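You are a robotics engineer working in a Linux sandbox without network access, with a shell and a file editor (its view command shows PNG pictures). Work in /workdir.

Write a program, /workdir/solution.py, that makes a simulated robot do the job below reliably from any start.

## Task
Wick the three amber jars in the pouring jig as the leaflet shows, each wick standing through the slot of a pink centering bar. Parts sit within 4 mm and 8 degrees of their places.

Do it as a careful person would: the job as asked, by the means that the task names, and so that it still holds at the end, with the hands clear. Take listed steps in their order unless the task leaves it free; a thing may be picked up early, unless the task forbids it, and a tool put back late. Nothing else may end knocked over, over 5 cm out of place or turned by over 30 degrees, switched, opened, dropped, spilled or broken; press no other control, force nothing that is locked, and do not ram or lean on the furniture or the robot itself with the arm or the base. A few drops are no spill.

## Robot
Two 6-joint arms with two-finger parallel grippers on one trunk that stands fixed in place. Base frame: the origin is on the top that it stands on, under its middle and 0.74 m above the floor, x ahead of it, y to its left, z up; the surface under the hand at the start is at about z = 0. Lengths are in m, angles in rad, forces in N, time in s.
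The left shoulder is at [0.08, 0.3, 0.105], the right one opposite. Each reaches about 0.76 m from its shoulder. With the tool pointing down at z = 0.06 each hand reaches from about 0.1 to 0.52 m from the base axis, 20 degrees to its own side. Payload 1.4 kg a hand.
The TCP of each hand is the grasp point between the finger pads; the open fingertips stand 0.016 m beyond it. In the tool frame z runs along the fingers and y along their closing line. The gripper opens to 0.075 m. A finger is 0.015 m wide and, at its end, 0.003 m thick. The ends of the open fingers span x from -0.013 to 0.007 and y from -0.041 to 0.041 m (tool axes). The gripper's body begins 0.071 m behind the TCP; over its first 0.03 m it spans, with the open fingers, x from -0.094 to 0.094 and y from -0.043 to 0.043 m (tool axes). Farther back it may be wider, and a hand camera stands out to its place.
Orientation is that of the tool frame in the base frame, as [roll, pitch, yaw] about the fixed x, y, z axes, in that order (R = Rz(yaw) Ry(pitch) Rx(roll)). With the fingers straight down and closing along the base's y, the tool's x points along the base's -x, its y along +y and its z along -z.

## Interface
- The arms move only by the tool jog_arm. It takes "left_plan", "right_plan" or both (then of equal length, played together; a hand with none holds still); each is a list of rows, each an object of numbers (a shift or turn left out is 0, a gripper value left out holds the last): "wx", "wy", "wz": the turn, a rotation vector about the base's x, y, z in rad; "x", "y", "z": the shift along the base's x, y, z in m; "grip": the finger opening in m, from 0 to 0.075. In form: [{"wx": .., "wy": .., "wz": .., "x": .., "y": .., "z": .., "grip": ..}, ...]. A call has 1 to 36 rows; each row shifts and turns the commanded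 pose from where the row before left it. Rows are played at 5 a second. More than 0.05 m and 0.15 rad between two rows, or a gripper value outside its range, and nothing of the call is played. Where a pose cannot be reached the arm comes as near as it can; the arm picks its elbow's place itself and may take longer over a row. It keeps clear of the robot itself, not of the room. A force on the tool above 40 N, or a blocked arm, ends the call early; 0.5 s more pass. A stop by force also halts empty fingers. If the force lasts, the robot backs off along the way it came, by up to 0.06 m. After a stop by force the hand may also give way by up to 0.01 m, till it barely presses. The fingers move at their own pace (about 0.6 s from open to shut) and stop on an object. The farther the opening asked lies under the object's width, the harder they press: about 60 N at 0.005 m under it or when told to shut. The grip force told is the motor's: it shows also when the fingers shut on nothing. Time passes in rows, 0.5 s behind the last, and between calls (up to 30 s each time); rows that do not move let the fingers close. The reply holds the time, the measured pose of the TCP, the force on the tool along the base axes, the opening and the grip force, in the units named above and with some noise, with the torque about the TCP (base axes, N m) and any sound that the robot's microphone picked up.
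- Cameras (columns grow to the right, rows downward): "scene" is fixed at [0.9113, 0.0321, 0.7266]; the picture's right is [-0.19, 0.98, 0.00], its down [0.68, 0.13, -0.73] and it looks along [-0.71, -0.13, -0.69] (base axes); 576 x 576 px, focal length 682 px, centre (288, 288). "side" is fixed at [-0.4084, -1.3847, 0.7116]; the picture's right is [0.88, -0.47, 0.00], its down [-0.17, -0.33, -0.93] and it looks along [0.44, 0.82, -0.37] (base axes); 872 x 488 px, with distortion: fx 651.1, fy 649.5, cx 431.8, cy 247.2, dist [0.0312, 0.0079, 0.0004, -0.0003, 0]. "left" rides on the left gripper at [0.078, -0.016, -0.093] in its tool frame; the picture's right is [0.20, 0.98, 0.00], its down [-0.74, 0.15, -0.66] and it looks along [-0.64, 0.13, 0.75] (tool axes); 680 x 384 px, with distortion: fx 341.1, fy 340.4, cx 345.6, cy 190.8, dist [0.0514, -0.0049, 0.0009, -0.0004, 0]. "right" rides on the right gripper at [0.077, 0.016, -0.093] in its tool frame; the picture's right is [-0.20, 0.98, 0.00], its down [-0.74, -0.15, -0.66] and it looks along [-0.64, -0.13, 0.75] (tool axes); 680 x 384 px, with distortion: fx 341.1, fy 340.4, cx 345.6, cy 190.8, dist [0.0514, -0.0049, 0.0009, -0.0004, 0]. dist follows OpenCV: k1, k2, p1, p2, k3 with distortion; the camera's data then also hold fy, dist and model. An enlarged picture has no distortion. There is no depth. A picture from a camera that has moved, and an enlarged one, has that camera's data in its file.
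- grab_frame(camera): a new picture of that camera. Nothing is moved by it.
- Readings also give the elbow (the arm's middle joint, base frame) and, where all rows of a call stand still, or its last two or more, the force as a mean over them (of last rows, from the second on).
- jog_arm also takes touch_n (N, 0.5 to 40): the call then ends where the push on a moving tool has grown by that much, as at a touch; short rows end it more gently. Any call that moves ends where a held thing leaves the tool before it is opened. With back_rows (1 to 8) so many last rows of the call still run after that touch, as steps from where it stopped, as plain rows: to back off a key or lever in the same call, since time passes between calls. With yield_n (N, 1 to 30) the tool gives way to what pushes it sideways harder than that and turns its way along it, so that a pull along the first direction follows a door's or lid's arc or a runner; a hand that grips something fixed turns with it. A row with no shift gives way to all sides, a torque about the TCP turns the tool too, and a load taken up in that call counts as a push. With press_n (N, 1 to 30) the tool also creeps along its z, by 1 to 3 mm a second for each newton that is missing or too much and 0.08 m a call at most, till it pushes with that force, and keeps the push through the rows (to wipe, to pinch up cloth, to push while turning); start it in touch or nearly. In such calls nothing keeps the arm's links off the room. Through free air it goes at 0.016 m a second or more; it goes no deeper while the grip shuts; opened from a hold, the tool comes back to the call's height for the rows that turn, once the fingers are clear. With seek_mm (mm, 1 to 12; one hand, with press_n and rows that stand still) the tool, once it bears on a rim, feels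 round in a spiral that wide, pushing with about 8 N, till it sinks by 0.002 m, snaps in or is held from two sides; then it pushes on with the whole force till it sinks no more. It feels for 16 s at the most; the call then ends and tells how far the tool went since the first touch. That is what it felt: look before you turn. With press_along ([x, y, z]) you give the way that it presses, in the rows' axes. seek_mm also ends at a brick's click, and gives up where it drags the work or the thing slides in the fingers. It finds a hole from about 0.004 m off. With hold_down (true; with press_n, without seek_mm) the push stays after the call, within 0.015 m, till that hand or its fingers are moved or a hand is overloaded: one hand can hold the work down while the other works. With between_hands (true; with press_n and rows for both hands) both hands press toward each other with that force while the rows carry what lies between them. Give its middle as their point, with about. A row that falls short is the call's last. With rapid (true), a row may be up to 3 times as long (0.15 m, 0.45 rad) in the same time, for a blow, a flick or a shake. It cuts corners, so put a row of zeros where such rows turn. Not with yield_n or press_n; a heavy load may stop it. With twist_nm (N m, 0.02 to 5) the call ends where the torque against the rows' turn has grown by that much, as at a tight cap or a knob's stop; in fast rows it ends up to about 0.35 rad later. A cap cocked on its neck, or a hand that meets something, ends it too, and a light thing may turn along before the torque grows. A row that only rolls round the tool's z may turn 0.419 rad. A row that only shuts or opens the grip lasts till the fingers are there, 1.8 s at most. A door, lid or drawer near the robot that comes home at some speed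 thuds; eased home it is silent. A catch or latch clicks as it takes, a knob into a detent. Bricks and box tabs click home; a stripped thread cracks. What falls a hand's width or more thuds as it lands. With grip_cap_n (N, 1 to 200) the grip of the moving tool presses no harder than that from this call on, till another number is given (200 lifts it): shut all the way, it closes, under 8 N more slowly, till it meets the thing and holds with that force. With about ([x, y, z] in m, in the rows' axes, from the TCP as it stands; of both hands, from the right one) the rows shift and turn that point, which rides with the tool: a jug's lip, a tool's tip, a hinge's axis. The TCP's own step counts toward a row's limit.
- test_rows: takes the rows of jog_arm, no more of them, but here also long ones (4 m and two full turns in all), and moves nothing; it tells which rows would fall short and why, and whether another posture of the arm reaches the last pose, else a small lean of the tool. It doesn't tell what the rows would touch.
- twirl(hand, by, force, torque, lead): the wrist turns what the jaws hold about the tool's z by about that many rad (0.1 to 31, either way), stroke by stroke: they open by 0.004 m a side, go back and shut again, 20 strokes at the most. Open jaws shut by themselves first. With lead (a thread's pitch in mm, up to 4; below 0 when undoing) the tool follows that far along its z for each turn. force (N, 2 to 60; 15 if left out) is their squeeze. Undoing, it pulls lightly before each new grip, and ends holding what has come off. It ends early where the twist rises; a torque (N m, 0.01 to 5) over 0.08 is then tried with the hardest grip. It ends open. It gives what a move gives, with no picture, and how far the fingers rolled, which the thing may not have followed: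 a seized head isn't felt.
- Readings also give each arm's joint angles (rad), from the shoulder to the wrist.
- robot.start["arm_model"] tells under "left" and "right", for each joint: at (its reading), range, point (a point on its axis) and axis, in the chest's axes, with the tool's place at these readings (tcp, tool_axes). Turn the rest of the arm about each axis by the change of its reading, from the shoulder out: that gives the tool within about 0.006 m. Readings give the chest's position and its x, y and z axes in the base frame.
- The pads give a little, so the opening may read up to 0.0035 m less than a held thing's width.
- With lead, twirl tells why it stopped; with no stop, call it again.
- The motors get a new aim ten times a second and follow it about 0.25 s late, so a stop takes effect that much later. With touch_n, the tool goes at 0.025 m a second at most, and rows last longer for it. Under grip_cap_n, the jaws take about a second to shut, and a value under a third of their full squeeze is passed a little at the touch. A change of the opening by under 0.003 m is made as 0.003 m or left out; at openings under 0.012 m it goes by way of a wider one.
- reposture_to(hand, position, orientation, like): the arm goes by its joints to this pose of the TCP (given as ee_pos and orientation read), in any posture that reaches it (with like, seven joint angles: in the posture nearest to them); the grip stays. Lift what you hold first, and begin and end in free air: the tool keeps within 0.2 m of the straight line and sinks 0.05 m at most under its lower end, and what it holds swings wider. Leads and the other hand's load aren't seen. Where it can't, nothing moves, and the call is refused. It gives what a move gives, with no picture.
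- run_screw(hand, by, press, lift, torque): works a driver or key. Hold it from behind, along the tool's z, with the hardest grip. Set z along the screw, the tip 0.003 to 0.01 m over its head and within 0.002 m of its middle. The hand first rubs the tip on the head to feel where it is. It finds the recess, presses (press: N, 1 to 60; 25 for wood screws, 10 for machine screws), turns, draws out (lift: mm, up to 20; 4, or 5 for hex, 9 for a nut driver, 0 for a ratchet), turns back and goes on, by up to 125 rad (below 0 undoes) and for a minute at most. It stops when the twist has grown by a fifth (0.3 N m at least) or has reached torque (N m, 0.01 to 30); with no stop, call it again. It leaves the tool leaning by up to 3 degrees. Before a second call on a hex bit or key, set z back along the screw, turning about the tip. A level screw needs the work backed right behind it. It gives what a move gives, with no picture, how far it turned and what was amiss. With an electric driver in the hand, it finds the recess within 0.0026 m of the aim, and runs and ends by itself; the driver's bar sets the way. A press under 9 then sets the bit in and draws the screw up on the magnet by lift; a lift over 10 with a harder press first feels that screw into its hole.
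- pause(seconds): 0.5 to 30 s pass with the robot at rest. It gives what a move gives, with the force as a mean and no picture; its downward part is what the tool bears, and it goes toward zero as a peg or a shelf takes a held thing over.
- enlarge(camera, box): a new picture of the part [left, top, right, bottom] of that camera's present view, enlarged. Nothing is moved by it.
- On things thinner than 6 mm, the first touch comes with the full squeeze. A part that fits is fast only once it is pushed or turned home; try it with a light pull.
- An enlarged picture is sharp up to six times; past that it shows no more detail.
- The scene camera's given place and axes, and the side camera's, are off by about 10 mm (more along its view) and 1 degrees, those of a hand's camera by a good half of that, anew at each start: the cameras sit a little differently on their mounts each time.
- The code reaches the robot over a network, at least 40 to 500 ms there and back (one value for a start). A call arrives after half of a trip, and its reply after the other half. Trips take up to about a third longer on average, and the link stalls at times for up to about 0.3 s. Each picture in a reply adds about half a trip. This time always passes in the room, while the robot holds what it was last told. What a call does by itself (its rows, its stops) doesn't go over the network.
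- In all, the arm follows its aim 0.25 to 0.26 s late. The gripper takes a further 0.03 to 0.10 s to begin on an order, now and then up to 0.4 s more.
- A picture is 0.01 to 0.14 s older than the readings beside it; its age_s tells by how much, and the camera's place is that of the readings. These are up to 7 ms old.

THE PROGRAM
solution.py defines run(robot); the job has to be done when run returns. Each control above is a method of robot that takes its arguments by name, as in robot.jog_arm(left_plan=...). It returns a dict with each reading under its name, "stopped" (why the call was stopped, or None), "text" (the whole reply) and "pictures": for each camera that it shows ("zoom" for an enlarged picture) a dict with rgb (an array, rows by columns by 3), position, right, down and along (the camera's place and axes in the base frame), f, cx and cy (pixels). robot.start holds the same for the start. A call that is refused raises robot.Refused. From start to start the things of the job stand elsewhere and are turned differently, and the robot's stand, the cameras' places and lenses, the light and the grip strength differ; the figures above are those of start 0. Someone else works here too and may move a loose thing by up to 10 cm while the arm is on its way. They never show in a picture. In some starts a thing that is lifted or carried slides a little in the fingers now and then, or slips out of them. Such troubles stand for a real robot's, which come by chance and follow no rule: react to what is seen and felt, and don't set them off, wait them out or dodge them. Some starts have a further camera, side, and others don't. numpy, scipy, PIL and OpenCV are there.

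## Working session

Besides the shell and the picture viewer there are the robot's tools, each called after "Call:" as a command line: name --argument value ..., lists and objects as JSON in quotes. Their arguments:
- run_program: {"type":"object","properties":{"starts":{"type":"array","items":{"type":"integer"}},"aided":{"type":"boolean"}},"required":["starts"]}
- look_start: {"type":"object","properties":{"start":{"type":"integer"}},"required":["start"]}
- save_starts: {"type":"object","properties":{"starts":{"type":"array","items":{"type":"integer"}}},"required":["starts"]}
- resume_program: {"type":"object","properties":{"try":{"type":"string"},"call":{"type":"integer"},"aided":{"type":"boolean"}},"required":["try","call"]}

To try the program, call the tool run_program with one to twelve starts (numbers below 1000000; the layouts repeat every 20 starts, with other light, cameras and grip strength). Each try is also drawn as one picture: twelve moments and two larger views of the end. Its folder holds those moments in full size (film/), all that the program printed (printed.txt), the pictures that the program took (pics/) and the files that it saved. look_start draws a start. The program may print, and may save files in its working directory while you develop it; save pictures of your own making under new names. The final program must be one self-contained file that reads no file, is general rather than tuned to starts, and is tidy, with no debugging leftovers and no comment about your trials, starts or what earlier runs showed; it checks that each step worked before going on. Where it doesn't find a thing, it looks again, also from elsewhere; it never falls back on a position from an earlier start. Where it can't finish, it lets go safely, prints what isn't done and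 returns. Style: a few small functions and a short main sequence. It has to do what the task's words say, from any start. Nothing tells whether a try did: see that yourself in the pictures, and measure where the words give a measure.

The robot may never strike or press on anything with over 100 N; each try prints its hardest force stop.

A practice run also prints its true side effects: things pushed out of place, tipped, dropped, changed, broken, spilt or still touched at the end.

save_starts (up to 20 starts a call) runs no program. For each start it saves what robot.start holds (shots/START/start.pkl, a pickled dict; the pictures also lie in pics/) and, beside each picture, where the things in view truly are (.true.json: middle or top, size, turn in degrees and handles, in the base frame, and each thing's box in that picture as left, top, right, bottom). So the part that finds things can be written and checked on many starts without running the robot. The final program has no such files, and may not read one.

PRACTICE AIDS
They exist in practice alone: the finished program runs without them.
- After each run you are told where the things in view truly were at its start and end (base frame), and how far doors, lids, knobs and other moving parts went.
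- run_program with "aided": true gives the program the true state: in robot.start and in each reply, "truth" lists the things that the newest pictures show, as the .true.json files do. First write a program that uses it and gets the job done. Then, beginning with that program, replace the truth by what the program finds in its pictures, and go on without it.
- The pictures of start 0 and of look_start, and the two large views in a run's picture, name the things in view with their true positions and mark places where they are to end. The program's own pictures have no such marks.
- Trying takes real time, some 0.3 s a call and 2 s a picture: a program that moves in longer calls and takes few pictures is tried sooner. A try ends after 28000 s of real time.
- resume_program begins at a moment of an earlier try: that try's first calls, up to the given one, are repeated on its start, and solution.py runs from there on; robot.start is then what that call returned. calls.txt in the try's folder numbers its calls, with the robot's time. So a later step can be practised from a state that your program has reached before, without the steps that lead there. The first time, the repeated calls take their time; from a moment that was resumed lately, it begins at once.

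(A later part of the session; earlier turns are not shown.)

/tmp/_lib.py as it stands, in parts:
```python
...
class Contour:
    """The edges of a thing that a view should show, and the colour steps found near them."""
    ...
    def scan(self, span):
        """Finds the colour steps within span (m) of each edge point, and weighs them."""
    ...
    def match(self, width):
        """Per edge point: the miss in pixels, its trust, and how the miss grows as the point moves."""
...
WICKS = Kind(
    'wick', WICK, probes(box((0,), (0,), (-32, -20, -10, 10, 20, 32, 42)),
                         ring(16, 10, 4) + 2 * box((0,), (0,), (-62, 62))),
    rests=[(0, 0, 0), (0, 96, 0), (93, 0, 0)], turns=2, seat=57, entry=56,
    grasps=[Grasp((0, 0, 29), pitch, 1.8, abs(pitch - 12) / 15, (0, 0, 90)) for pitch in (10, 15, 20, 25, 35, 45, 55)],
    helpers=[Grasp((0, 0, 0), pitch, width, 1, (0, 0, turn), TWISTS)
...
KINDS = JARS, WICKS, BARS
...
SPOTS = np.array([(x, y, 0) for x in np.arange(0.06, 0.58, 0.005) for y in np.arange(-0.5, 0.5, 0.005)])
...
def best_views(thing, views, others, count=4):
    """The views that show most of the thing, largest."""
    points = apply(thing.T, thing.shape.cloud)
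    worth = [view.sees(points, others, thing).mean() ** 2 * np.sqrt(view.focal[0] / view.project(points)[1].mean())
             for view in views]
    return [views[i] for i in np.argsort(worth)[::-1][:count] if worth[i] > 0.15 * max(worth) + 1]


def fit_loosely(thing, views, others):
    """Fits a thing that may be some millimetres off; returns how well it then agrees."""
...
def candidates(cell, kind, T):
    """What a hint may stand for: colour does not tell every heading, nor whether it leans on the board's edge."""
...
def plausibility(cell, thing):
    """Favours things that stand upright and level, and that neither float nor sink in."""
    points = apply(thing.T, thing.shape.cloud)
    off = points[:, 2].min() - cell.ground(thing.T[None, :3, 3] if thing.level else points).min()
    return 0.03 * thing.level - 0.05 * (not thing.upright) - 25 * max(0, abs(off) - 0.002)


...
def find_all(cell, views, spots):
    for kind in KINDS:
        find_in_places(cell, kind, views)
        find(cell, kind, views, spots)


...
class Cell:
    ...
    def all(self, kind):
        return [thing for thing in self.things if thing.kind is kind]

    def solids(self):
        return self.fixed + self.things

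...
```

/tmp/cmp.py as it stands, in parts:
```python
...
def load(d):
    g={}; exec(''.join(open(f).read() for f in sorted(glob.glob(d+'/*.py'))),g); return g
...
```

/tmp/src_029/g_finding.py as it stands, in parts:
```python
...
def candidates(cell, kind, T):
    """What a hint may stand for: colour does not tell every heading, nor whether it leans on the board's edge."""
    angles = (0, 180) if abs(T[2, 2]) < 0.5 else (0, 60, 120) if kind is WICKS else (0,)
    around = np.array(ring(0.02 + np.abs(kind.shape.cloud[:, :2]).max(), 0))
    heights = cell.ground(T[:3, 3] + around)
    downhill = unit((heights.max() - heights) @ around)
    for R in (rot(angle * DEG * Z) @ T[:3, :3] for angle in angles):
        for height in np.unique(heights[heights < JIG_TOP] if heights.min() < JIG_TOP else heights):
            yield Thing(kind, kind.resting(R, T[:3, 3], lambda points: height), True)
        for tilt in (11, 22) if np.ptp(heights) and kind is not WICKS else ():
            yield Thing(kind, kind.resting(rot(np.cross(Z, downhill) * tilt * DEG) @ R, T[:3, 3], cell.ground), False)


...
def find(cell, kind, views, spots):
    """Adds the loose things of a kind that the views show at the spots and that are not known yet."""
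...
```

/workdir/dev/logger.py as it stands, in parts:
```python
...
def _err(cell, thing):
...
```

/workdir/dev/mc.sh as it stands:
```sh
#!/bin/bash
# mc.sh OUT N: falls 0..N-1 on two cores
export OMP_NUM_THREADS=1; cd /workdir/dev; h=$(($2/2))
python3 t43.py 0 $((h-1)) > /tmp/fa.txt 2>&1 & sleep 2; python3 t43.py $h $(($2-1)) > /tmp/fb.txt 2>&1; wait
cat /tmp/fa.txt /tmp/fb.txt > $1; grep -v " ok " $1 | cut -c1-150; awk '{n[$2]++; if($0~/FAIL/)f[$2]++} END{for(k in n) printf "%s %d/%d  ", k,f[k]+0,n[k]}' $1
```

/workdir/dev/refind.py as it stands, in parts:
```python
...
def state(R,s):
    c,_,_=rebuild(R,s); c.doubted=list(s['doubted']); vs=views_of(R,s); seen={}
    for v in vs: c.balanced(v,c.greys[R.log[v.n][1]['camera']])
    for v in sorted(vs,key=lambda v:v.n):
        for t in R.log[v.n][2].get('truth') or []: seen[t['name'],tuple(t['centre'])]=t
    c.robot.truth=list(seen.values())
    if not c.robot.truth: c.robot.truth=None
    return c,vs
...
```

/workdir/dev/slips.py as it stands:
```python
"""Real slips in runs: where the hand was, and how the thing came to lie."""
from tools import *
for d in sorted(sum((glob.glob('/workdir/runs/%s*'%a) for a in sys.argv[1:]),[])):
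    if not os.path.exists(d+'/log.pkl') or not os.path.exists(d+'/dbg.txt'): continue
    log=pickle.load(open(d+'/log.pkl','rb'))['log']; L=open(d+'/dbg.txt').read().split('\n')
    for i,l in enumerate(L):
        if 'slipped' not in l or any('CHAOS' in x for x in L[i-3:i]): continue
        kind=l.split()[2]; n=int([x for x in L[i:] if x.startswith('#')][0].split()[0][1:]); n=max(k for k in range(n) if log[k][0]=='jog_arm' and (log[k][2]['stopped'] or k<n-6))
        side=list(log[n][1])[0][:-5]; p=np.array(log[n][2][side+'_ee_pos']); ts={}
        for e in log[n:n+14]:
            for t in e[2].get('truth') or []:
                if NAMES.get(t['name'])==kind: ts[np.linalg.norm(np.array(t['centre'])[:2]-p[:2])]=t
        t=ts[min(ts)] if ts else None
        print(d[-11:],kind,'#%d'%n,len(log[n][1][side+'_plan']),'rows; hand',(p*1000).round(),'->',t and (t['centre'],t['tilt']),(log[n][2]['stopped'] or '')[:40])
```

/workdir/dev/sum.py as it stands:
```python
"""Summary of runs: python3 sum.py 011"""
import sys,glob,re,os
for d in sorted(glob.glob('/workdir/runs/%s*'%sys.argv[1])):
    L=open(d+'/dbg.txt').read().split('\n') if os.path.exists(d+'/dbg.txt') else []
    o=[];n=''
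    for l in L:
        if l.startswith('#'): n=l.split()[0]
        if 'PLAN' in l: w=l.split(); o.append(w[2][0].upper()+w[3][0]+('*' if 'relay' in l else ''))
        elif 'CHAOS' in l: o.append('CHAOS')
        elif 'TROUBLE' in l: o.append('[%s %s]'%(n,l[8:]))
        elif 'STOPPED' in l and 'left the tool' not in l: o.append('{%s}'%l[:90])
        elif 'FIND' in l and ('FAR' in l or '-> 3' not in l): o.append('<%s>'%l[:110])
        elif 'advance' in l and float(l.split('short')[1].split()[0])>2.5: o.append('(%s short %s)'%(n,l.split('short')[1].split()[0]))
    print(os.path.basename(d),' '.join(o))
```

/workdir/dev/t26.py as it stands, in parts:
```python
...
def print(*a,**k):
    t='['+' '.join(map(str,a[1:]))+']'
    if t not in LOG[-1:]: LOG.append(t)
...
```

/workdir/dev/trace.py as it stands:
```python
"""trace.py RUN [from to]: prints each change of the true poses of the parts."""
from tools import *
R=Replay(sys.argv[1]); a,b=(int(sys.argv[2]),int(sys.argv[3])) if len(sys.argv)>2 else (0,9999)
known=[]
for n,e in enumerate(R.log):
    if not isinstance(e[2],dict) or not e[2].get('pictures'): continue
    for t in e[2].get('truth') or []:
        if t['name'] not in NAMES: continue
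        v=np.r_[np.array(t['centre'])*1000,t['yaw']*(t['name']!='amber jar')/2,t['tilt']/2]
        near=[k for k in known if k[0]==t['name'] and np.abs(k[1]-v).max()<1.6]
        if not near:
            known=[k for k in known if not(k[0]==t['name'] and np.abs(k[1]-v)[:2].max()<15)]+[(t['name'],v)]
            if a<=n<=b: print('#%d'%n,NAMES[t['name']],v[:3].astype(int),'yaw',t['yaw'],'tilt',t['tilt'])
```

View /workdir/view/a.png

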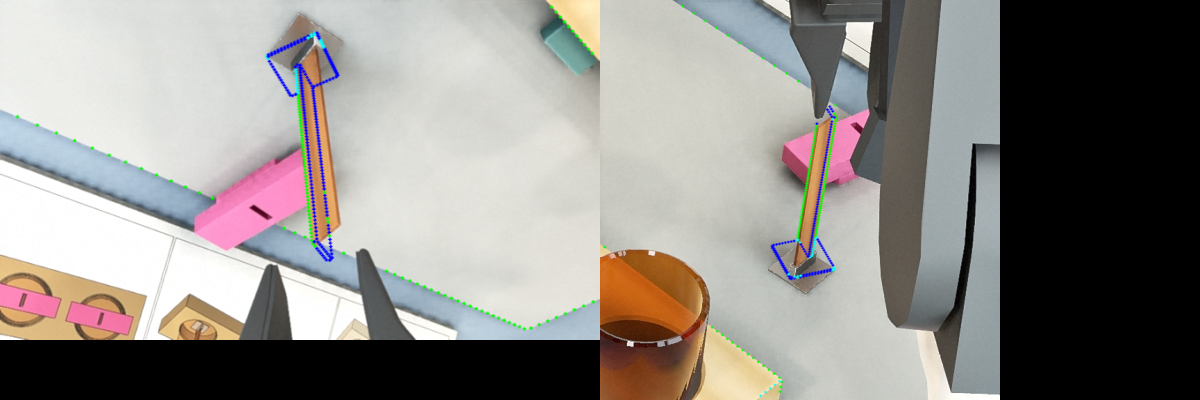

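```bash
cd /workdir && grep -h "FIND wick" runs/02[2-9]*/dbg.txt runs/030*/dbg.txt | grep -o " y-\?[0-9]*" | tr -d ' y-' | sort -n | uniq -c | tr '\n' ';'; echo; grep -H "FIND wick" runs/02[2-9]*/dbg.txt runs/030*/dbg.txt | grep -E " y-?(1[0-9]|[2-9][0-9])" | cut -c1-200
cat > dev/t47.py <<'E'
"""scores of the wick candidates in a first search"""
from refind import *
import refind
oi=snap.identify
def ident(cell,kind,hints,views):
    out=[]
    for T in hints:
        for th in candidates(cell,kind,T):
            s=fit_loosely(th,views,cell.solids())+plausibility(cell,th); out.append((s,th))
            if kind is WICKS:
                pairs=[(v,th) for v in best_views(th,views,cell.solids())]
                foot=[]
                for v,_ in pairs:
                    c=Contour(v,th,cell.solids())
                    if len(c.local)>3: c.scan(.003); foot.append(c.match(.3)[1][c.plain])
                print('   %.2f foot %.2f'%(s,np.concatenate(foot+[[0]]).mean()),snap._err(cell,th),[v.n for v,_ in pairs])
    if kind is WICKS: print()
    return max(out,key=lambda e:e[0])
snap.identify=ident
R=load(sys.argv[1]); s=[s for s in R.snaps if s['what']=='find'][0]; c,vs=state(R,s); find_all(c,vs,SPOTS)
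E
cd dev; OMP_NUM_THREADS=1 python3 t47.py 030_start159
```

```text
     29 0;     38 1;     39 2;     23 3;     17 4;      6 5;      2 6;      1 7;      2 9;      1 10;      1 15;      1 20;      1 22;      1 43;      1 47;      1 78;
runs/022_start80/dbg.txt:#539 FIND wick 2 -> 3 err(4.1 -2.7 -1.3 y78 t1/0 z58)
runs/024_start56/dbg.txt:#35 FIND wick 0 -> 3 err(0.1 0.3 -0.1 y1 t0/0 z58) err(0.2 0.2 -0.3 y-3 t0/0 z58) err(-0.1 0.4 -0.3 y-10 t0/0 z58)
runs/025_start22/dbg.txt:#36 FIND wick 0 -> 3 err(0.3 -0.1 -0.3 y0 t0/0 z58) err(0.6 0.1 -1.0 y-0 t0/0 z58) err(0.4 -0.3 -0.4 y15 t1/0 z58)
runs/025_start37/dbg.txt:#34 FIND wick 0 -> 3 err(0.3 0.3 -0.5 y20 t0/0 z58) err(0.2 0.2 -0.2 y-4 t0/0 z58) err(0.4 0.0 -0.6 y-2 t0/0 z58)
runs/025_start63/dbg.txt:#35 FIND wick 0 -> 3 err(0.0 -0.3 -0.1 y2 t0/0 z58) err(0.2 0.0 -0.4 y43 t1/0 z58) err(-0.2 0.4 -0.4 y-5 t0/0 z58)
runs/028_start119/dbg.txt:#36 FIND wick 0 -> 3 err(0.1 0.1 -0.2 y-1 t0/0 z58) err(-0.1 -1.7 -0.3 y-22 t0/0 z58) err(0.3 0.0 -0.5 y-2 t0/0 z58)
runs/030_start159/dbg.txt:#35 FIND wick 0 -> 3 err(0.2 0.0 0.0 y-1 t0/0 z58) err(0.1 0.0 -0.0 y-0 t0/0 z58) err(0.2 0.0 -0.2 y47 t0/0 z58)
   0.71 foot 0.22 err(0.2 0.0 0.1 y-1 t0/0 z58) [26, 17, 14, 24]
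   0.34 foot 0.08 err(-3.2 3.4 2.7 y-84 t1/0 z58) [26, 17, 14, 24]
   0.69 foot 0.21 err(0.3 0.0 0.0 y-1 t0/0 z58) [26, 17, 14, 24]

   0.40 foot 0.06 err(3.8 -4.2 -1.0 y69 t1/0 z58) [14, 12, 24, 26]
   0.79 foot 0.19 err(0.1 0.0 -0.0 y-0 t0/0 z58) [14, 12, 24, 17]
   0.79 foot 0.19 err(0.1 -0.0 0.1 y0 t0/0 z58) [14, 12, 24, 17]

   0.34 foot 0.05 err(-3.9 1.4 1.4 y-51 t1/0 z58) [26, 17, 28, 24]
   0.40 foot 0.06 err(0.2 0.0 -0.3 y47 t0/0 z58) [26, 17, 28, 24]
   0.41 foot 0.06 err(-0.4 1.6 0.4 y31 t0/0 z58) [26, 17, 28, 24]
```

```bash
cd /workdir && cat > dev/t48.py <<'E'
"""yaw errors of the wicks in first searches"""
from refind import *
for run in sys.argv[1:]:
    R=load(run); s=[s for s in R.snaps if s['what']=='find'][0]; c,vs=state(R,s); t0=time.time()
    for k in KINDS[:2]: find(c,k,vs,SPOTS)
    print(run,'%.0fs'%(time.time()-t0),*[snap._err(c,t) for t in c.all(WICKS)],flush=True)
E
cd dev; export OMP_NUM_THREADS=1; A="024_start56 025_start22 025_start37 025_start63 028_start119 030_start159"
python3 t48.py $A > /tmp/a.txt &
rm -rf /tmp/s1; cp -r ../src /tmp/s1; sed -i 's/else (0, 60, 120) if kind is WICKS/else range(0, 180, 30) if kind is WICKS/' /tmp/s1/g_finding.py; SRC=/tmp/s1 python3 t48.py $A > /tmp/b.txt; wait; cat /tmp/a.txt; echo; cat /tmp/b.txt
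```

```text
024_start56 27s err(0.1 0.3 -0.1 y2 t0/0 z58) err(0.2 0.2 -0.3 y-3 t0/0 z58) err(-0.0 -0.1 -0.2 y-1 t0/0 z58)
025_start22 18s err(0.3 -0.1 -0.2 y0 t0/0 z58) err(0.6 0.1 -1.0 y-0 t0/0 z58) err(0.4 -0.1 -0.4 y13 t1/0 z58)
025_start37 21s err(0.3 0.2 -0.5 y20 t0/0 z58) err(0.2 0.2 -0.1 y-4 t0/0 z58) err(0.4 0.0 -0.5 y-2 t0/0 z58)
025_start63 28s err(-0.0 -0.3 -0.1 y2 t0/0 z58) err(0.2 0.0 -0.4 y43 t1/0 z58) err(0.1 0.2 -0.8 y-7 t1/0 z58)
028_start119 24s err(0.1 0.1 -0.2 y-0 t0/0 z58) err(0.4 -0.6 -0.4 y-8 t0/0 z58) err(0.3 0.1 -0.5 y-2 t0/0 z58)
030_start159 25s err(0.2 0.0 0.1 y-1 t0/0 z58) err(0.1 0.0 -0.0 y-0 t0/0 z58) err(-0.4 1.6 0.4 y31 t0/0 z58)

024_start56 31s err(0.1 0.3 -0.1 y2 t0/0 z58) err(0.3 0.2 -0.4 y-3 t0/0 z58) err(0.0 -0.1 -0.2 y-1 t0/0 z58)
025_start22 22s err(0.3 -0.1 -0.3 y0 t0/0 z58) err(0.6 0.1 -1.0 y-0 t0/0 z58) err(0.4 -0.1 -0.4 y13 t1/0 z58)
025_start37 26s err(0.3 0.2 -0.5 y20 t0/0 z58) err(0.2 0.2 -0.1 y-4 t0/0 z58) err(0.4 0.0 -0.5 y-2 t0/0 z58)
025_start63 32s err(0.0 -0.3 -0.1 y2 t0/0 z58) err(-0.0 -0.1 -0.2 y1 t0/0 z58) err(0.1 0.2 -0.9 y-7 t0/0 z58)
028_start119 28s err(0.1 0.1 -0.2 y-0 t0/0 z58) err(0.2 0.1 -0.4 y-2 t0/0 z58) err(0.3 0.0 -0.4 y-2 t0/0 z58)
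030_start159 30s err(0.2 0.0 0.1 y-1 t0/0 z58) err(0.1 0.0 -0.0 y-0 t0/0 z58) err(0.4 -0.1 -0.2 y-1 t0/0 z58)
```

```bash
cd /workdir && cp /tmp/s1/g_finding.py src/g_finding.py && awk 'length>120{print FILENAME": "FNR": "length}' src/*.py; ./build.sh dev/logger.py dev/recorder.py
```

```text
1813 solution.py
```

Call:
run_program --starts '[162,164,166,167,169,170,171,173]' --aided true

```text
start 162: the program ran to its end; ended at 701 s after 670 calls; force stops 0; side effects: none; picture: runs/031_start162/film.png
truly, at the start (base frame, m): amber jar middle [0.285, 0.18, 0.042], turned -90.0 degrees; wooden wick middle [0.395, 0.015, 0.058], turned -82.0 degrees; centering bar middle [0.252, -0.304, 0.008], turned 0.0 degrees; amber jar middle [0.391, 0.121, 0.042], turned 41.0 degrees; wooden wick middle [0.395, -0.045, 0.058], turned -100.0 degrees; centering bar middle [0.242, -0.223, 0.02], turned 106.0 degrees; amber jar middle [0.476, 0.134, 0.042], turned -1.0 degrees; wooden wick middle [0.395, -0.105, 0.058], turned -87.0 degrees; centering bar middle [0.478, -0.242, 0.02], turned 62.0 degrees; yellow tea towel middle [0.363, -0.442, 0.008], its own corners [[0.211, -0.397, 0.001], [0.213, -0.528, 0.001], [0.258, -0.487, 0.006], [0.424, -0.334, 0.001]], 35% lying open; wicking board middle [0.355, -0.02, 0.01], turned -90.0 degrees; pouring jig middle [0.28, -0.02, 0.023], turned -90.0 degrees; leaflet middle [0.628, -0.031, 0.133], turned -89.0 degrees
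truly, at the end (base frame, m): amber jar middle [0.28, -0.021, 0.048], turned -124.0 degrees; wooden wick middle [0.281, 0.068, 0.069], turned -90.0 degrees; centering bar middle [0.28, -0.109, 0.081], turned 89.0 degrees; amber jar middle [0.28, 0.067, 0.048], turned 14.0 degrees; wooden wick middle [0.28, -0.02, 0.069], turned -90.0 degrees; centering bar middle [0.281, -0.021, 0.081], turned 90.0 degrees; amber jar middle [0.28, -0.109, 0.048], turned -158.0 degrees; wooden wick middle [0.28, -0.109, 0.069], turned -88.0 degrees; centering bar middle [0.281, 0.067, 0.081], turned 90.0 degrees; yellow tea towel middle [0.363, -0.442, 0.008], its own corners [[0.211, -0.397, 0.001], [0.213, -0.528, 0.001], [0.258, -0.487, 0.006], [0.424, -0.334, 0.001]], 35% lying open; wicking board middle [0.355, -0.02, 0.01], turned -90.0 degrees; leaflet middle [0.628, -0.031, 0.133], turned -89.0 degrees; pouring jig middle [0.28, -0.02, 0.023], turned -90.0 degrees
Trouble: a jar slipped out of the fingers
All jars are in place.
All wicks are in place.
All bars are in place.
cpu 120 s, calls 670, pictures 230

start 164: the program ran to its end; ended at 843 s after 578 calls; force stops 0; side effects: none; picture: runs/031_start164/film.png
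truly, at the start (base frame, m): amber jar middle [0.338, 0.248, 0.042], turned 26.0 degrees; wooden wick middle [0.395, 0.065, 0.058], turned -82.0 degrees; centering bar middle [0.314, -0.213, 0.02], turned -158.0 degrees; amber jar middle [0.452, 0.184, 0.042], turned -140.0 degrees; wooden wick middle [0.395, 0.005, 0.058], turned -100.0 degrees; centering bar middle [0.201, -0.173, 0.015], turned -65.0 degrees; amber jar middle [0.483, 0.101, 0.042], turned -95.0 degrees; wooden wick middle [0.395, -0.055, 0.058], turned -87.0 degrees; centering bar middle [0.472, -0.227, 0.018], turned 68.0 degrees; yellow tea towel middle [0.363, -0.392, 0.008], its own corners [[0.211, -0.347, 0.001], [0.213, -0.478, 0.001], [0.258, -0.437, 0.006], [0.424, -0.284, 0.001]], 35% lying open; wicking board middle [0.355, 0.03, 0.01], turned -90.0 degrees; pouring jig middle [0.28, 0.03, 0.023], turned -90.0 degrees; leaflet middle [0.634, 0.02, 0.133], turned -89.0 degrees
truly, at the end (base frame, m): amber jar middle [0.28, 0.117, 0.048], turned -10.0 degrees; wooden wick middle [0.281, 0.118, 0.069], turned -90.0 degrees; centering bar middle [0.28, 0.117, 0.081], turned -90.0 degrees; amber jar middle [0.28, 0.029, 0.048], turned -178.0 degrees; wooden wick middle [0.281, 0.03, 0.069], turned -91.0 degrees; centering bar middle [0.28, -0.059, 0.081], turned -90.0 degrees; amber jar middle [0.28, -0.059, 0.048], turned -130.0 degrees; wooden wick middle [0.279, -0.058, 0.069], turned -90.0 degrees; centering bar middle [0.281, 0.029, 0.081], turned 90.0 degrees; yellow tea towel middle [0.363, -0.392, 0.008], its own corners [[0.211, -0.347, 0.001], [0.213, -0.478, 0.001], [0.258, -0.437, 0.006], [0.424, -0.284, 0.001]], 35% lying open; wicking board middle [0.355, 0.03,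 0.01], turned -90.0 degrees; leaflet middle [0.634, 0.02, 0.133], turned -89.0 degrees; pouring jig middle [0.28, 0.03, 0.023], turned -90.0 degrees
All jars are in place.
All wicks are in place.
All bars are in place.
cpu 107 s, calls 578, pictures 192

start 166: the program ran to its end; ended at 658 s after 630 calls; force stops 0; side effects: none; picture: runs/031_start166/film.png
truly, at the start (base frame, m): amber jar middle [0.299, 0.211, 0.03], turned 106.0 degrees; wooden wick middle [0.345, -0.035, 0.058], turned -82.0 degrees; centering bar middle [0.275, -0.282, 0.02], turned -119.0 degrees; amber jar middle [0.412, 0.07, 0.042], turned 21.0 degrees; wooden wick middle [0.345, -0.095, 0.058], turned -100.0 degrees; centering bar middle [0.176, -0.335, 0.015], turned -60.0 degrees; amber jar middle [0.426, -0.052, 0.042], turned -9.0 degrees; wooden wick middle [0.345, -0.155, 0.058], turned -87.0 degrees; centering bar middle [0.409, -0.33, 0.017], turned 66.0 degrees; yellow tea towel middle [0.313, -0.492, 0.008], its own corners [[0.161, -0.447, 0.001], [0.163, -0.578, 0.001], [0.208, -0.537, 0.006], [0.374, -0.384, 0.001]], 35% lying open; wicking board middle [0.305, -0.07, 0.01], turned -90.0 degrees; leaflet middle [0.575, -0.07, 0.133], turned -90.0 degrees; pouring jig middle [0.23, -0.07, 0.023], turned -90.0 degrees
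truly, at the end (base frame, m): amber jar middle [0.231, -0.071, 0.048], turned 72.0 degrees; wooden wick middle [0.23, -0.159, 0.069], turned -90.0 degrees; centering bar middle [0.231, -0.159, 0.081], turned -90.0 degrees; amber jar middle [0.23, 0.017, 0.048], turned -6.0 degrees; wooden wick middle [0.23, -0.07, 0.069], turned -90.0 degrees; centering bar middle [0.23, -0.071, 0.081], turned 90.0 degrees; amber jar middle [0.23, -0.159, 0.048], turned -37.0 degrees; wooden wick middle [0.23, 0.018, 0.069], turned -90.0 degrees; centering bar middle [0.23, 0.017, 0.081], turned -90.0 degrees; yellow tea towel middle [0.313, -0.492, 0.008], its own corners [[0.161, -0.447, 0.001], [0.163, -0.578, 0.001], [0.208, -0.537, 0.006], [0.374, -0.384, 0.001]], 35% lying open; wicking board middle [0.305, -0.07, 0.01], turned -90.0 degrees; leaflet middle [0.575, -0.07, 0.133], turned -90.0 degrees; pouring jig middle [0.23, -0.07, 0.023], turned -90.0 degrees
All jars are in place.
All wicks are in place.
All bars are in place.
cpu 110 s, calls 630, pictures 188

start 167: the program ran to its end; ended at 773 s after 671 calls; force stops 0; side effects: none; picture: runs/031_start167/film.png
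truly, at the start (base frame, m): amber jar middle [0.309, 0.304, 0.036], turned 78.0 degrees; wooden wick middle [0.395, 0.065, 0.058], turned -82.0 degrees; centering bar middle [0.338, -0.234, 0.016], turned 60.0 degrees; amber jar middle [0.474, -0.056, 0.042], turned -143.0 degrees; wooden wick middle [0.395, 0.005, 0.058], turned -100.0 degrees; centering bar middle [0.191, -0.033, 0.012], turned -94.0 degrees; amber jar middle [0.472, 0.176, 0.042], turned -180.0 degrees; wooden wick middle [0.395, -0.055, 0.058], turned -87.0 degrees; centering bar middle [0.476, -0.2, 0.02], turned 105.0 degrees; yellow tea towel middle [0.363, -0.392, 0.008], its own corners [[0.211, -0.347, 0.001], [0.213, -0.478, 0.001], [0.258, -0.437, 0.006], [0.424, -0.284, 0.001]], 35% lying open; wicking board middle [0.355, 0.03, 0.01], turned -90.0 degrees; pouring jig middle [0.28, 0.03, 0.023], turned -90.0 degrees; leaflet middle [0.632, 0.006, 0.133], turned -91.0 degrees
truly, at the end (base frame, m): amber jar middle [0.28, 0.029, 0.048], turned 16.0 degrees; wooden wick middle [0.281, 0.119, 0.069], turned -90.0 degrees; centering bar middle [0.281, 0.029, 0.081], turned 90.0 degrees; amber jar middle [0.28, -0.059, 0.048], turned -135.0 degrees; wooden wick middle [0.28, 0.03, 0.069], turned -90.0 degrees; centering bar middle [0.28, 0.119, 0.081], turned -90.0 degrees; amber jar middle [0.28, 0.119, 0.048], turned 137.0 degrees; wooden wick middle [0.28, -0.059, 0.069], turned -90.0 degrees; centering bar middle [0.28, -0.059, 0.081], turned -90.0 degrees; yellow tea towel middle [0.363, -0.392, 0.008], its own corners [[0.211, -0.347, 0.001], [0.213, -0.478, 0.001], [0.258, -0.437, 0.006], [0.424, -0.284, 0.001]], 35% lying open; leaflet middle [0.632, 0.006, 0.133], turned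 -91.0 degrees; wicking board middle [0.355, 0.03, 0.01], turned -90.0 degrees; pouring jig middle [0.28, 0.03, 0.023], turned -90.0 degrees
All jars are in place.
All wicks are in place.
All bars are in place.
cpu 126 s, calls 671, pictures 221

start 169: the program ran to its end; ended at 906 s after 684 calls; force stops 0; side effects: none; picture: runs/031_start169/film.png
truly, at the start (base frame, m): amber jar middle [0.266, 0.229, 0.042], turned -90.0 degrees; wooden wick middle [0.345, 0.015, 0.058], turned -82.0 degrees; centering bar middle [0.23, -0.22, 0.02], turned -87.0 degrees; amber jar middle [0.327, 0.112, 0.042], turned -120.0 degrees; wooden wick middle [0.345, -0.045, 0.058], turned -100.0 degrees; centering bar middle [0.169, -0.225, 0.02], turned 105.0 degrees; amber jar middle [0.327, -0.18, 0.042], turned 103.0 degrees; wooden wick middle [0.345, -0.105, 0.058], turned -87.0 degrees; centering bar middle [0.386, -0.056, 0.02], turned -95.0 degrees; yellow tea towel middle [0.313, -0.442, 0.008], its own corners [[0.161, -0.397, 0.001], [0.163, -0.528, 0.001], [0.208, -0.487, 0.006], [0.374, -0.334, 0.001]], 35% lying open; wicking board middle [0.305, -0.02, 0.01], turned -90.0 degrees; leaflet middle [0.581, -0.026, 0.133], turned -89.0 degrees; pouring jig middle [0.23, -0.02, 0.023], turned -90.0 degrees
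truly, at the end (base frame, m): amber jar middle [0.23, -0.021, 0.048], turned -120.0 degrees; wooden wick middle [0.23, 0.068, 0.069], turned -90.0 degrees; centering bar middle [0.231, -0.109, 0.081], turned -90.0 degrees; amber jar middle [0.23, 0.069, 0.048], turned -141.0 degrees; wooden wick middle [0.231, -0.108, 0.069], turned -91.0 degrees; centering bar middle [0.231, -0.021, 0.081], turned 90.0 degrees; amber jar middle [0.23, -0.109, 0.048], turned 108.0 degrees; wooden wick middle [0.231, -0.02, 0.069], turned -90.0 degrees; centering bar middle [0.23, 0.069, 0.081], turned -90.0 degrees; yellow tea towel middle [0.313, -0.442, 0.008], its own corners [[0.161, -0.397, 0.001], [0.163, -0.528, 0.001], [0.208, -0.487, 0.006], [0.374, -0.334, 0.001]], 35% lying open; wicking board middle [0.305, -0.02, 0.01], turned -90.0 degrees; leaflet middle [0.581, -0.026, 0.133], turned -89.0 degrees; pouring jig middle [0.23, -0.02, 0.023], turned -90.0 degrees
All jars are in place.
All wicks are in place.
All bars are in place.
cpu 98 s, calls 684, pictures 204

start 170: the program ran to its end; ended at 882 s after 814 calls; force stops 0; side effects: none; picture: runs/031_start170/film.png
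truly, at the start (base frame, m): amber jar middle [0.307, 0.211, 0.042], turned 89.0 degrees; wooden wick middle [0.395, 0.065, 0.058], turned -82.0 degrees; centering bar middle [0.324, -0.249, 0.008], turned 166.0 degrees; amber jar middle [0.385, 0.23, 0.042], turned -90.0 degrees; wooden wick middle [0.395, 0.005, 0.058], turned -100.0 degrees; centering bar middle [0.2, -0.179, 0.015], turned -162.0 degrees; amber jar middle [0.475, 0.197, 0.042], turned 164.0 degrees; wooden wick middle [0.395, -0.055, 0.058], turned -87.0 degrees; centering bar middle [0.409, -0.209, 0.02], turned 115.0 degrees; yellow tea towel middle [0.363, -0.392, 0.008], its own corners [[0.211, -0.347, 0.001], [0.213, -0.478, 0.001], [0.258, -0.437, 0.006], [0.424, -0.284, 0.001]], 35% lying open; wicking board middle [0.355, 0.03, 0.01], turned -90.0 degrees; pouring jig middle [0.28, 0.03, 0.023], turned -90.0 degrees; leaflet middle [0.626, 0.027, 0.133], turned -91.0 degrees
truly, at the end (base frame, m): amber jar middle [0.28, 0.029, 0.048], turned 59.0 degrees; wooden wick middle [0.279, 0.03, 0.069], turned -90.0 degrees; centering bar middle [0.28, 0.029, 0.081], turned -90.0 degrees; amber jar middle [0.28, 0.119, 0.048], turned -144.0 degrees; wooden wick middle [0.28, 0.118, 0.069], turned -91.0 degrees; centering bar middle [0.281, 0.119, 0.081], turned 90.0 degrees; amber jar middle [0.281, -0.059, 0.048], turned 139.0 degrees; wooden wick middle [0.28, -0.058, 0.069], turned -90.0 degrees; centering bar middle [0.281, -0.059, 0.081], turned 90.0 degrees; yellow tea towel middle [0.363, -0.392, 0.008], its own corners [[0.211, -0.347, 0.001], [0.213, -0.478, 0.001], [0.258, -0.437, 0.006], [0.424, -0.284, 0.001]], 35% lying open; wicking board middle [0.355, 0.03, 0.01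], turned -90.0 degrees; leaflet middle [0.626, 0.027, 0.133], turned -91.0 degrees; pouring jig middle [0.28, 0.03, 0.023], turned -90.0 degrees
Trouble: a jar slipped out of the fingers
All jars are in place.
All wicks are in place.
All bars are in place.
cpu 142 s, calls 814, pictures 227

start 171: the program ran to its end; ended at 962 s after 842 calls; force stops 0; side effects: none; picture: runs/031_start171/film.png
truly, at the start (base frame, m): amber jar middle [0.303, 0.25, 0.042], turned -48.0 degrees; wooden wick middle [0.395, 0.065, 0.058], turned -82.0 degrees; centering bar middle [0.239, -0.247, 0.008], turned 14.0 degrees; amber jar middle [0.385, 0.23, 0.042], turned -90.0 degrees; wooden wick middle [0.395, 0.005, 0.058], turned -100.0 degrees; centering bar middle [0.189, -0.159, 0.008], turned -79.0 degrees; amber jar middle [0.456, 0.128, 0.042], turned 23.0 degrees; wooden wick middle [0.395, -0.055, 0.058], turned -87.0 degrees; centering bar middle [0.453, -0.16, 0.02], turned 146.0 degrees; yellow tea towel middle [0.363, -0.392, 0.008], its own corners [[0.211, -0.347, 0.001], [0.213, -0.478, 0.001], [0.258, -0.437, 0.006], [0.424, -0.284, 0.001]], 35% lying open; wicking board middle [0.355, 0.03, 0.01], turned -90.0 degrees; pouring jig middle [0.28, 0.03, 0.023], turned -90.0 degrees; leaflet middle [0.616, 0.005, 0.133], turned -89.0 degrees
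truly, at the end (base frame, m): amber jar middle [0.28, 0.119, 0.048], turned -81.0 degrees; wooden wick middle [0.279, 0.119, 0.069], turned -89.0 degrees; centering bar middle [0.281, -0.059, 0.081], turned 90.0 degrees; amber jar middle [0.28, 0.031, 0.048], turned -125.0 degrees; wooden wick middle [0.281, 0.031, 0.069], turned -91.0 degrees; centering bar middle [0.28, 0.119, 0.081], turned -90.0 degrees; amber jar middle [0.28, -0.059, 0.048], turned -16.0 degrees; wooden wick middle [0.281, -0.058, 0.069], turned -90.0 degrees; centering bar middle [0.28, 0.031, 0.081], turned -90.0 degrees; yellow tea towel middle [0.363, -0.392, 0.008], its own corners [[0.211, -0.347, 0.001], [0.213, -0.478, 0.001], [0.258, -0.437, 0.006], [0.424, -0.284, 0.001]], 35% lying open; leaflet middle [0.616, 0.005, 0.133], turned -89.0 degrees; wicking board middle [0.355, 0.03, 0.01], turned -90.0 degrees; pouring jig middle [0.28, 0.03, 0.023], turned -90.0 degrees
Trouble: a jar has been moved
All jars are in place.
All wicks are in place.
All bars are in place.
cpu 117 s, calls 842, pictures 236

start 173: the program ran to its end; ended at 651 s after 542 calls; force stops 0; side effects: none; picture: runs/031_start173/film.png
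truly, at the start (base frame, m): amber jar middle [0.283, 0.272, 0.042], turned -66.0 degrees; wooden wick middle [0.395, 0.065, 0.058], turned -82.0 degrees; centering bar middle [0.267, -0.229, 0.017], turned 84.0 degrees; amber jar middle [0.385, 0.23, 0.042], turned -90.0 degrees; wooden wick middle [0.395, 0.005, 0.058], turned -100.0 degrees; centering bar middle [0.329, -0.192, 0.02], turned 90.0 degrees; amber jar middle [0.462, 0.194, 0.042], turned -14.0 degrees; wooden wick middle [0.395, -0.055, 0.058], turned -87.0 degrees; centering bar middle [0.46, -0.015, 0.02], turned -9.0 degrees; yellow tea towel middle [0.363, -0.392, 0.008], its own corners [[0.211, -0.347, 0.001], [0.213, -0.478, 0.001], [0.258, -0.437, 0.006], [0.424, -0.284, 0.001]], 35% lying open; wicking board middle [0.355, 0.03, 0.01], turned -90.0 degrees; pouring jig middle [0.28, 0.03, 0.023], turned -90.0 degrees; leaflet middle [0.633, 0.035, 0.133], turned -89.0 degrees
truly, at the end (base frame, m): amber jar middle [0.28, 0.029, 0.048], turned -102.0 degrees; wooden wick middle [0.28, 0.118, 0.069], turned -91.0 degrees; centering bar middle [0.281, -0.059, 0.081], turned 90.0 degrees; amber jar middle [0.28, 0.119, 0.048], turned -116.0 degrees; wooden wick middle [0.279, 0.03, 0.069], turned -90.0 degrees; centering bar middle [0.28, 0.029, 0.081], turned 90.0 degrees; amber jar middle [0.281, -0.059, 0.048], turned -69.0 degrees; wooden wick middle [0.28, -0.058, 0.069], turned -90.0 degrees; centering bar middle [0.281, 0.119, 0.081], turned -90.0 degrees; yellow tea towel middle [0.363, -0.392, 0.008], its own corners [[0.211, -0.347, 0.001], [0.213, -0.478, 0.001], [0.258, -0.437, 0.006], [0.424, -0.284, 0.001]], 35% lying open; wicking board middle [0.355, 0.03, 0.01],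 turned -90.0 degrees; pouring jig middle [0.28, 0.03, 0.023], turned -90.0 degrees; leaflet middle [0.633, 0.035, 0.133], turned -89.0 degrees
Trouble: a bar has been moved
All jars are in place.
All wicks are in place.
All bars are in place.
cpu 105 s, calls 542, pictures 201
```

```bash
cd /workdir; python3 dev/sum.py 031; cat dev/finals.py; python3 dev/finals.py 031 030
```

```text
031_start162 Lj Lj Lj [#144 a jar slipped out of the fingers] Rj* Rj Rw Rw Lw Rb (#498 short 3.1) Rb Rb
031_start164 Lj Lj Lj Lw Rw Lw Rb Rb Rb
031_start166 Lj Rj Lj Rw Rw Rw Rb Rb Rb
031_start167 Lj Lj Rj Lw Rw Lw Rb Rb Lb* Lb
031_start169 Rj Lj Lj Rw Lw Rw Rb Rb Lb
031_start170 Lj Lj [#98 a jar slipped out of the fingers] Lj Lj* Lj Lw Rw Lw Rb Rb Lb
031_start171 Lj Lj Lj [#150 a jar has been moved] Lj Lw Rw Lw Rb Lb Rb Lb
031_start173 Lj Lj Lj Lw Rw Lw Rb Rb [#406 a bar has been moved] Rb Lb
"""finals.py RUN..: the last true pose of each part, against its place."""
from tools import *
for d in sorted(sum([glob.glob('/workdir/runs/%s*'%a) for a in sys.argv[1:]],[])):
    if not os.path.exists(d+'/log.pkl'): continue
    log=pickle.load(open(d+'/log.pkl','rb'))['log']; last={}; jig=None
    for e in log:
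        if not isinstance(e[2],dict): continue
        for t in e[2].get('truth') or []:
            if t['name']=='pouring jig': jig=np.array(t['centre'])
        if jig is None or not e[2].get('pictures'): continue
        for t in e[2].get('truth') or []:
            if t['name'] in NAMES:
                off=(np.array(t['centre'])-jig)[:2]*1000; k=round(off[1]/88)
                if abs(k)<2 and abs(off[0])<15 and abs(off[1]-88*k)<15: last[NAMES[t['name']],k]=(off[0],off[1]-88*k,t['centre'][2]*1000,(t['yaw']%180)-90,t['tilt'])
    print(os.path.basename(d),' | '.join(' '.join('%.1f/y%d/t%d'%(np.hypot(*last[n,k][:2]),last[n,k][3],last[n,k][4]) if (n,k) in last else '-' for k in (-1,0,1)) for n in ('wick','bar')))
030_start140 0.0/y0/t0 1.0/y0/t0 0.0/y0/t1 | 1.4/y-1/t0 1.0/y0/t0 1.4/y0/t0
030_start141 1.0/y0/t0 1.4/y0/t0 0.0/y1/t2 | 1.4/y0/t0 1.4/y0/t0 1.0/y0/t0
030_start143 0.0/y0/t0 1.0/y-1/t0 1.0/y1/t0 | 1.0/y0/t0 1.0/y0/t0 1.4/y0/t0
030_start145 1.0/y-1/t0 0.0/y0/t0 0.0/y-1/t0 | 1.4/y0/t0 1.0/y0/t0 1.4/y0/t0
030_start148 1.0/y-1/t0 0.0/y0/t0 0.0/y0/t0 | 1.4/y0/t0 1.0/y0/t0 1.0/y0/t0
030_start152 0.0/y1/t0 0.0/y1/t0 0.0/y0/t1 | 1.0/y0/t0 1.0/y0/t0 1.4/y0/t0
030_start156 1.4/y3/t0 1.0/y0/t0 1.0/y-1/t0 | 1.0/y3/t0 1.0/y0/t0 1.0/y0/t0
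030_start159 1.0/y0/t1 1.0/y4/t0 1.4/y0/t0 | 1.4/y0/t0 0.0/y4/t0 1.0/y0/t0
031_start162 1.0/y2/t0 0.0/y0/t2 1.0/y0/t1 | 1.0/y-1/t0 1.4/y0/t0 1.4/y0/t0
031_start164 1.0/y0/t0 1.0/y-1/t2 1.0/y0/t0 | 1.0/y0/t0 1.4/y0/t0 1.0/y0/t0
031_start166 1.0/y0/t0 0.0/y0/t1 0.0/y0/t0 | 1.4/y0/t0 1.0/y0/t0 1.0/y0/t0
031_start167 1.0/y0/t0 0.0/y0/t0 1.4/y0/t0 | 1.0/y0/t0 1.4/y0/t0 1.0/y0/t0
031_start169 1.0/y-1/t0 1.0/y0/t0 0.0/y0/t0 | 1.4/y0/t0 1.4/y0/t0 1.0/y0/t0
031_start170 0.0/y0/t1 1.0/y0/t0 0.0/y-1/t0 | 1.4/y0/t0 1.0/y0/t0 1.4/y0/t0
031_start171 1.0/y0/t2 1.4/y-1/t0 1.4/y1/t0 | 1.4/y0/t0 1.0/y0/t0 1.0/y0/t0
031_start173 0.0/y0/t0 1.0/y0/t0 0.0/y-1/t0 | 1.4/y0/t0 1.0/y0/t0 1.4/y0/t0
```

```bash
cd /workdir && grep -n "PLAN\|look" runs/031_start171/dbg.txt | tail -26 | cut -c1-250;  python3 dev/trace.py 031_start171 | tail -16
```

```text
145:#469   look hand [0.4 0.4 -0.1|0.0 0.0 -0.0] | bar 0.76 err(0.4 -0.5 0.1 y-1 t0/0 z20) d[-0.5 0.4 -0.2|-0.1 -0.1 -0.4]
149:#481   look hand [0.3 0.2 0.2|0.1 -0.0 -0.0] | bar 0.78 err(-0.1 -0.2 -0.1 y-0 t1/1 z133) held[-0.7 0.2 3.3|0.2 -0.3 0.1] | jar 0.98 err(-0.0 0.3 0.1 t0/0 z48) d[0.0 -0.1 0.1|0.1 0.0 -0.0] | wick 0.65 err(0.5 -0.5 -0.1 y1 t0/0 z69) d[0.0 0.1 -0.2
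151:#489   look hand [-0.4 0.7 -0.4|0.0 -0.1 -0.1] | bar 0.77 err(-0.2 -0.8 -0.4 y-1 t1/0 z135) held[-0.6 0.3 3.3|0.3 -0.4 0.0] | jar 0.98 err(-0.0 0.3 0.0 t0/0 z48) d[0.1 -0.0 -0.1|0.1 0.1 -0.0] | wick 0.67 err(0.6 -0.5 -0.1 y1 t0/0 z69) d[0.1 0.1 -
153:#497   look hand [-0.2 0.5 0.3|0.0 0.0 -0.1] | bar 0.78 err(-0.4 0.0 -0.2 y0 t0/0 z131) held[-0.7 0.3 3.4|0.3 -0.3 0.0] | jar 0.98 err(-0.0 0.2 0.1 t0/0 z48) d[0.0 0.0 0.0|0.1 0.1 -0.0] | wick 0.65 err(0.5 -0.5 -0.1 y1 t0/0 z69) d[-0.1 -0.1 -0.0|
161:#524   look hand [-0.7 0.9 0.1|-0.1 -0.1 -0.1] | bar 0.85 err(0.2 -0.6 -0.3 y-0 t6/6 z84) d[-0.0 0.1 1.9|-2.2 -5.1 0.6]
164:#530 PLAN left bar [292.   9.  84.] -> [291.  11.  81.]  g4 cost 0.8
167:#534   look hand [0.4 0.2 0.1|0.1 -0.1 0.0] | bar 0.82 err(0.2 -0.7 -0.3 y-0 t5/6 z84) d[-0.1 0.0 0.0|-1.9 -4.9 0.1]
169:#538   look hand [-0.1 -0.2 0.0|0.0 -0.1 0.0] | bar 0.83 err(0.2 -0.5 -0.3 y-0 t5/6 z84) d[0.3 -0.0 -0.0|-1.9 -4.9 -0.0]
173:#550   look hand [0.1 0.0 -0.0|0.0 -0.0 0.0] | bar 0.79 err(0.4 -0.6 -0.2 y0 t1/1 z134) held[-0.5 -0.2 0.4|-0.0 -0.0 -0.0] | jar 1.00 err(0.1 0.0 0.0 t0/0 z48) d[0.3 -0.0 -0.0|0.2 0.2 0.0] | wick 0.64 err(-0.4 -0.3 0.0 y-1 t0/0 z69) d[0.7 -0.6 0.
175:#554   look hand [-0.0 -0.1 -0.1|-0.0 -0.0 0.0] | bar 0.80 err(0.3 -0.5 0.3 y0 t0/0 z132) held[-0.4 -0.2 0.3|-0.0 0.0 -0.1] | jar 1.02 err(0.1 0.0 0.0 t0/0 z48) d[0.0 0.0 0.0|0.2 0.1 0.0] | wick 0.65 err(-0.4 -0.3 -0.1 y-1 t0/0 z69) d[0.0 -0.0 -0
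183:#585   look hand [-0.7 -0.1 0.5|0.2 -0.2 0.0] | bar 0.87 err(0.1 -0.7 0.2 y0 t0/0 z81) d[-0.4 0.7 -0.0|0.0 -0.1 0.1]
186:#661 PLAN right bar [ 254. -267.    8.] -> [292. -77.  81.]  g2 cost 3.9
189:#665   look hand [0.1 0.1 0.0|0.0 0.0 0.0] | bar 0.88 err(-0.2 -0.0 0.1 y-0 t1/0 z8) d[-0.1 -0.0 0.3|0.5 -0.0 0.1]
191:#669   look hand [-0.2 0.1 -0.1|-0.0 -0.0 -0.0] | bar 0.87 err(-0.3 -0.0 0.1 y-0 t0/0 z8) d[-0.1 0.0 0.0|0.2 0.1 -0.1]
195:#681   look hand [0.8 -0.0 -0.0|-0.0 -0.0 0.0] | bar 0.76 err(-0.1 0.3 -0.2 y0 t0/0 z136) held[-0.3 0.2 -0.0|0.2 -0.1 0.0] | wick 0.76 err(-0.2 -0.2 -0.2 y0 t0/0 z69) d[0.1 0.0 -0.0|-0.0 -0.3 0.0] | jar 1.06 err(0.4 0.4 -0.0 t0/0 z48) d[-0.0 0.1 
197:#685   look hand [0.1 0.0 0.3|-0.1 -0.0 -0.0] | bar 0.77 err(0.4 -0.1 0.4 y0 t0/0 z131) held[-0.4 0.2 0.0|0.3 -0.1 0.1] | wick 0.75 err(-0.3 -0.2 -0.2 y0 t0/0 z69) d[-0.1 -0.1 0.0|0.0 -0.1 0.0] | jar 1.05 err(0.4 0.4 -0.0 t0/0 z48) d[0.0 -0.0 0.0
205:#714   look hand [0.1 -0.4 0.0|0.0 -0.0 -0.1] | bar 0.79 err(-0.5 0.0 0.1 y-0 t0/0 z81) d[-0.4 -0.4 0.3|-0.1 -0.0 0.0]
208:#772 PLAN left bar [ 203. -179.    8.] -> [290.  99.  81.]  g4 cost 4.4
211:#778   look hand [-0.0 0.2 0.3|0.0 -0.0 0.0] | bar 0.88 err(-0.2 -0.1 0.1 y-1 t0/0 z8) d[-0.3 0.4 0.4|-2.7 -0.6 0.0]
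213:#782   look hand [-0.2 -0.0 -0.1|0.1 -0.1 0.0] | bar 0.88 err(-0.2 0.0 0.2 y-1 t0/0 z8) d[0.1 -0.1 0.1|-0.1 -0.1 0.0]
217:#793   look hand [0.3 0.0 -0.0|-0.0 -0.0 0.0] | bar 0.79 err(-0.5 0.2 0.3 y1 t0/0 z137) held[0.3 -0.2 -0.2|0.1 -0.2 -0.3] | jar 1.13 err(-0.3 0.4 0.1 t0/0 z48) d[-0.2 -0.2 -0.3|0.2 0.1 0.0] | wick 0.81 err(0.1 -0.3 -0.0 y-0 t0/0 z69) d[0.1 -0.4 -
219:#801   look hand [-0.2 -0.1 -0.1|-0.0 -0.0 0.0] | bar 0.78 err(-0.2 0.2 -0.4 y0 t0/0 z132) held[0.3 -0.2 -0.2|-0.0 -0.2 -0.3] | jar 1.13 err(-0.4 0.4 0.0 t0/0 z48) d[-0.1 0.0 -0.0|0.1 0.3 0.0] | wick 0.81 err(0.0 -0.2 0.0 y-0 t0/0 z69) d[-0.1 -0.
227:#825   look hand [-0.8 -0.3 0.3|0.1 -0.1 0.1] | bar 0.88 err(-0.1 -0.3 0.2 y-0 t0/0 z81) d[0.5 0.1 0.8|-0.2 0.0 -0.4]
232:#833   look hand [0.4 0.4 -0.2|0.1 0.0 -0.1] | jar 0.86 err(-0.2 -0.2 0.2 t2/0 z48) d[-1.6 0.4 0.2|1.4 -1.6 -0.0] | wick 0.84 err(0.5 -0.4 0.0 y-1 t0/0 z69) d[-0.6 -0.5 0.0|0.1 0.3 -0.1] | bar 0.74 err(0.2 -0.1 0.1 y-0 t0/0 z81) d[-0.3 0.3 -0.1|0
233:#836   look hand [0.1 0.1 0.0|0.0 0.0 -0.0] | jar 0.81 err(-0.1 -0.2 0.1 t2/0 z48) d[-1.7 0.7 0.1|1.5 -1.6 0.0] | wick 0.87 err(-0.2 -0.1 0.0 y-0 t0/0 z69) d[-0.9 0.8 0.0|-0.1 -0.1 -1.1] | bar 0.74 err(0.2 -0.4 0.1 y0 t0/0 z81) d[-0.3 0.1 -0.1|0.
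234:#839   look hand [-0.0 -0.0 -0.0|-0.0 -0.0 0.0] | wick 0.91 err(-0.2 -0.3 0.3 y1 t1/2 z69) d[-0.3 -0.8 0.3|0.1 -0.7 0.6] | bar 0.70 err(-0.4 0.1 0.2 y-0 t0/0 z81) d[0.1 -0.2 0.0|0.0 0.0 0.1] | jar 0.84 err(0.4 0.3 0.4 t2/0 z48) d[0.1 -0.1 0.4|0.3
#480 bar [280  29 133] yaw -90.0 tilt 1
#489 bar [280  32 135] yaw -89.0 tilt 0
#497 bar [280  29 131] yaw -90.0 tilt 0
#524 bar [280  29  84] yaw -89.0 tilt 6
#549 bar [279  32 134] yaw -90.0 tilt 1
#554 bar [280  31 132] yaw -90.0 tilt 0
#585 jar [280  31  48] yaw -125.0 tilt 0
#585 bar [280  31  81] yaw -90.0 tilt 0
#680 bar [280 -59 136] yaw 89.0 tilt 0
#685 bar [281 -56 131] yaw 90.0 tilt 0
#714 bar [281 -59  81] yaw 90.0 tilt 0
#714 wick [281 -58  69] yaw -90.0 tilt 2
#792 bar [280 119 137] yaw -90.0 tilt 0
#801 bar [279 117 132] yaw -91.0 tilt 0
#825 jar [280 119  48] yaw -81.0 tilt 0
#825 bar [280 119  81] yaw -90.0 tilt 0
```

```bash
cd /workdir && timeout 575 dev/mc.sh /tmp/mc1.txt 120; echo; wc -l /tmp/fa.txt /tmp/fb.txt
```

```text
  54 /tmp/fa.txt
  53 /tmp/fb.txt
 107 total
```

```bash
cd /workdir && pkill -f t43.py; cat /tmp/fa.txt /tmp/fb.txt > /tmp/mc1.txt; grep -v " ok " /tmp/mc1.txt | cut -c1-170; awk '{n[$2]++; if($0~/FAIL/)f[$2]++} END{for(k in n) printf "%s %d/%d  ", k,f[k]+0,n[k]}' /tmp/mc1.txt; echo; python3 dev/slips.py 02 03 2>&1 | tail -40 | cut -c1-200
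```

```text
62 bi L8 base(124,-339) jig(219,-105) ax101  3s FAIL [no bar can be taken where it lies]
92 bu L8 base(114,-313) jig(193,-115) ax-15  6s FAIL [no bar can be taken where it lies]
wf 0/13  ju 0/14  bs 0/14  jl 0/26  bu 1/27  bi 1/13  
021_start98 jar #99 27 rows; hand [451.  94. 136.] -> ([0.453, 0.098, 0.042], 0) stopped in row 4 (left hand): the held t
023_start81 bar #594 31 rows; hand [ 420. -251.   58.] -> ([0.437, -0.275, 0.02], 0) stopped in row 31 (right hand): the held
024_start52 bar #457 32 rows; hand [ 358. -175.  176.] -> ([0.372, -0.156, 0.02], 180) stopped in row 13 (right hand): the held
28_start127 jar #149 22 rows; hand [471. -58. 151.] -> ([0.471, -0.058, 0.042], 0) stopped in row 5 (right hand): the held 
28_start203 jar #152 28 rows; hand [428. -59. 181.] -> ([0.465, -0.126, 0.031], 90) stopped in row 7 (right hand): the held 
30_start141 bar #614 30 rows; hand [ 226. -352.   85.] -> ([0.205, -0.342, 0.012], 90) stopped in row 8 (right hand): the held 
30_start141 bar #701 20 rows; hand [ 440. -227.   58.] -> ([0.459, -0.283, 0.02], 0) stopped in row 20 (right hand): the held
30_start156 jar #143 36 rows; hand [357. 300. 181.] -> ([0.365, 0.414, 0.028], 90) stopped in row 8 (left hand): the held t
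31_start162 jar #145 34 rows; hand [473. 126. 195.] -> ([0.478, 0.049, 0.04], 90) stopped in row 8 (left hand): the held t
31_start170 jar #99 16 rows; hand [425. 159. 128.] -> ([0.385, 0.23, 0.042], 0) stopped in row 6 (left hand): the held t
```

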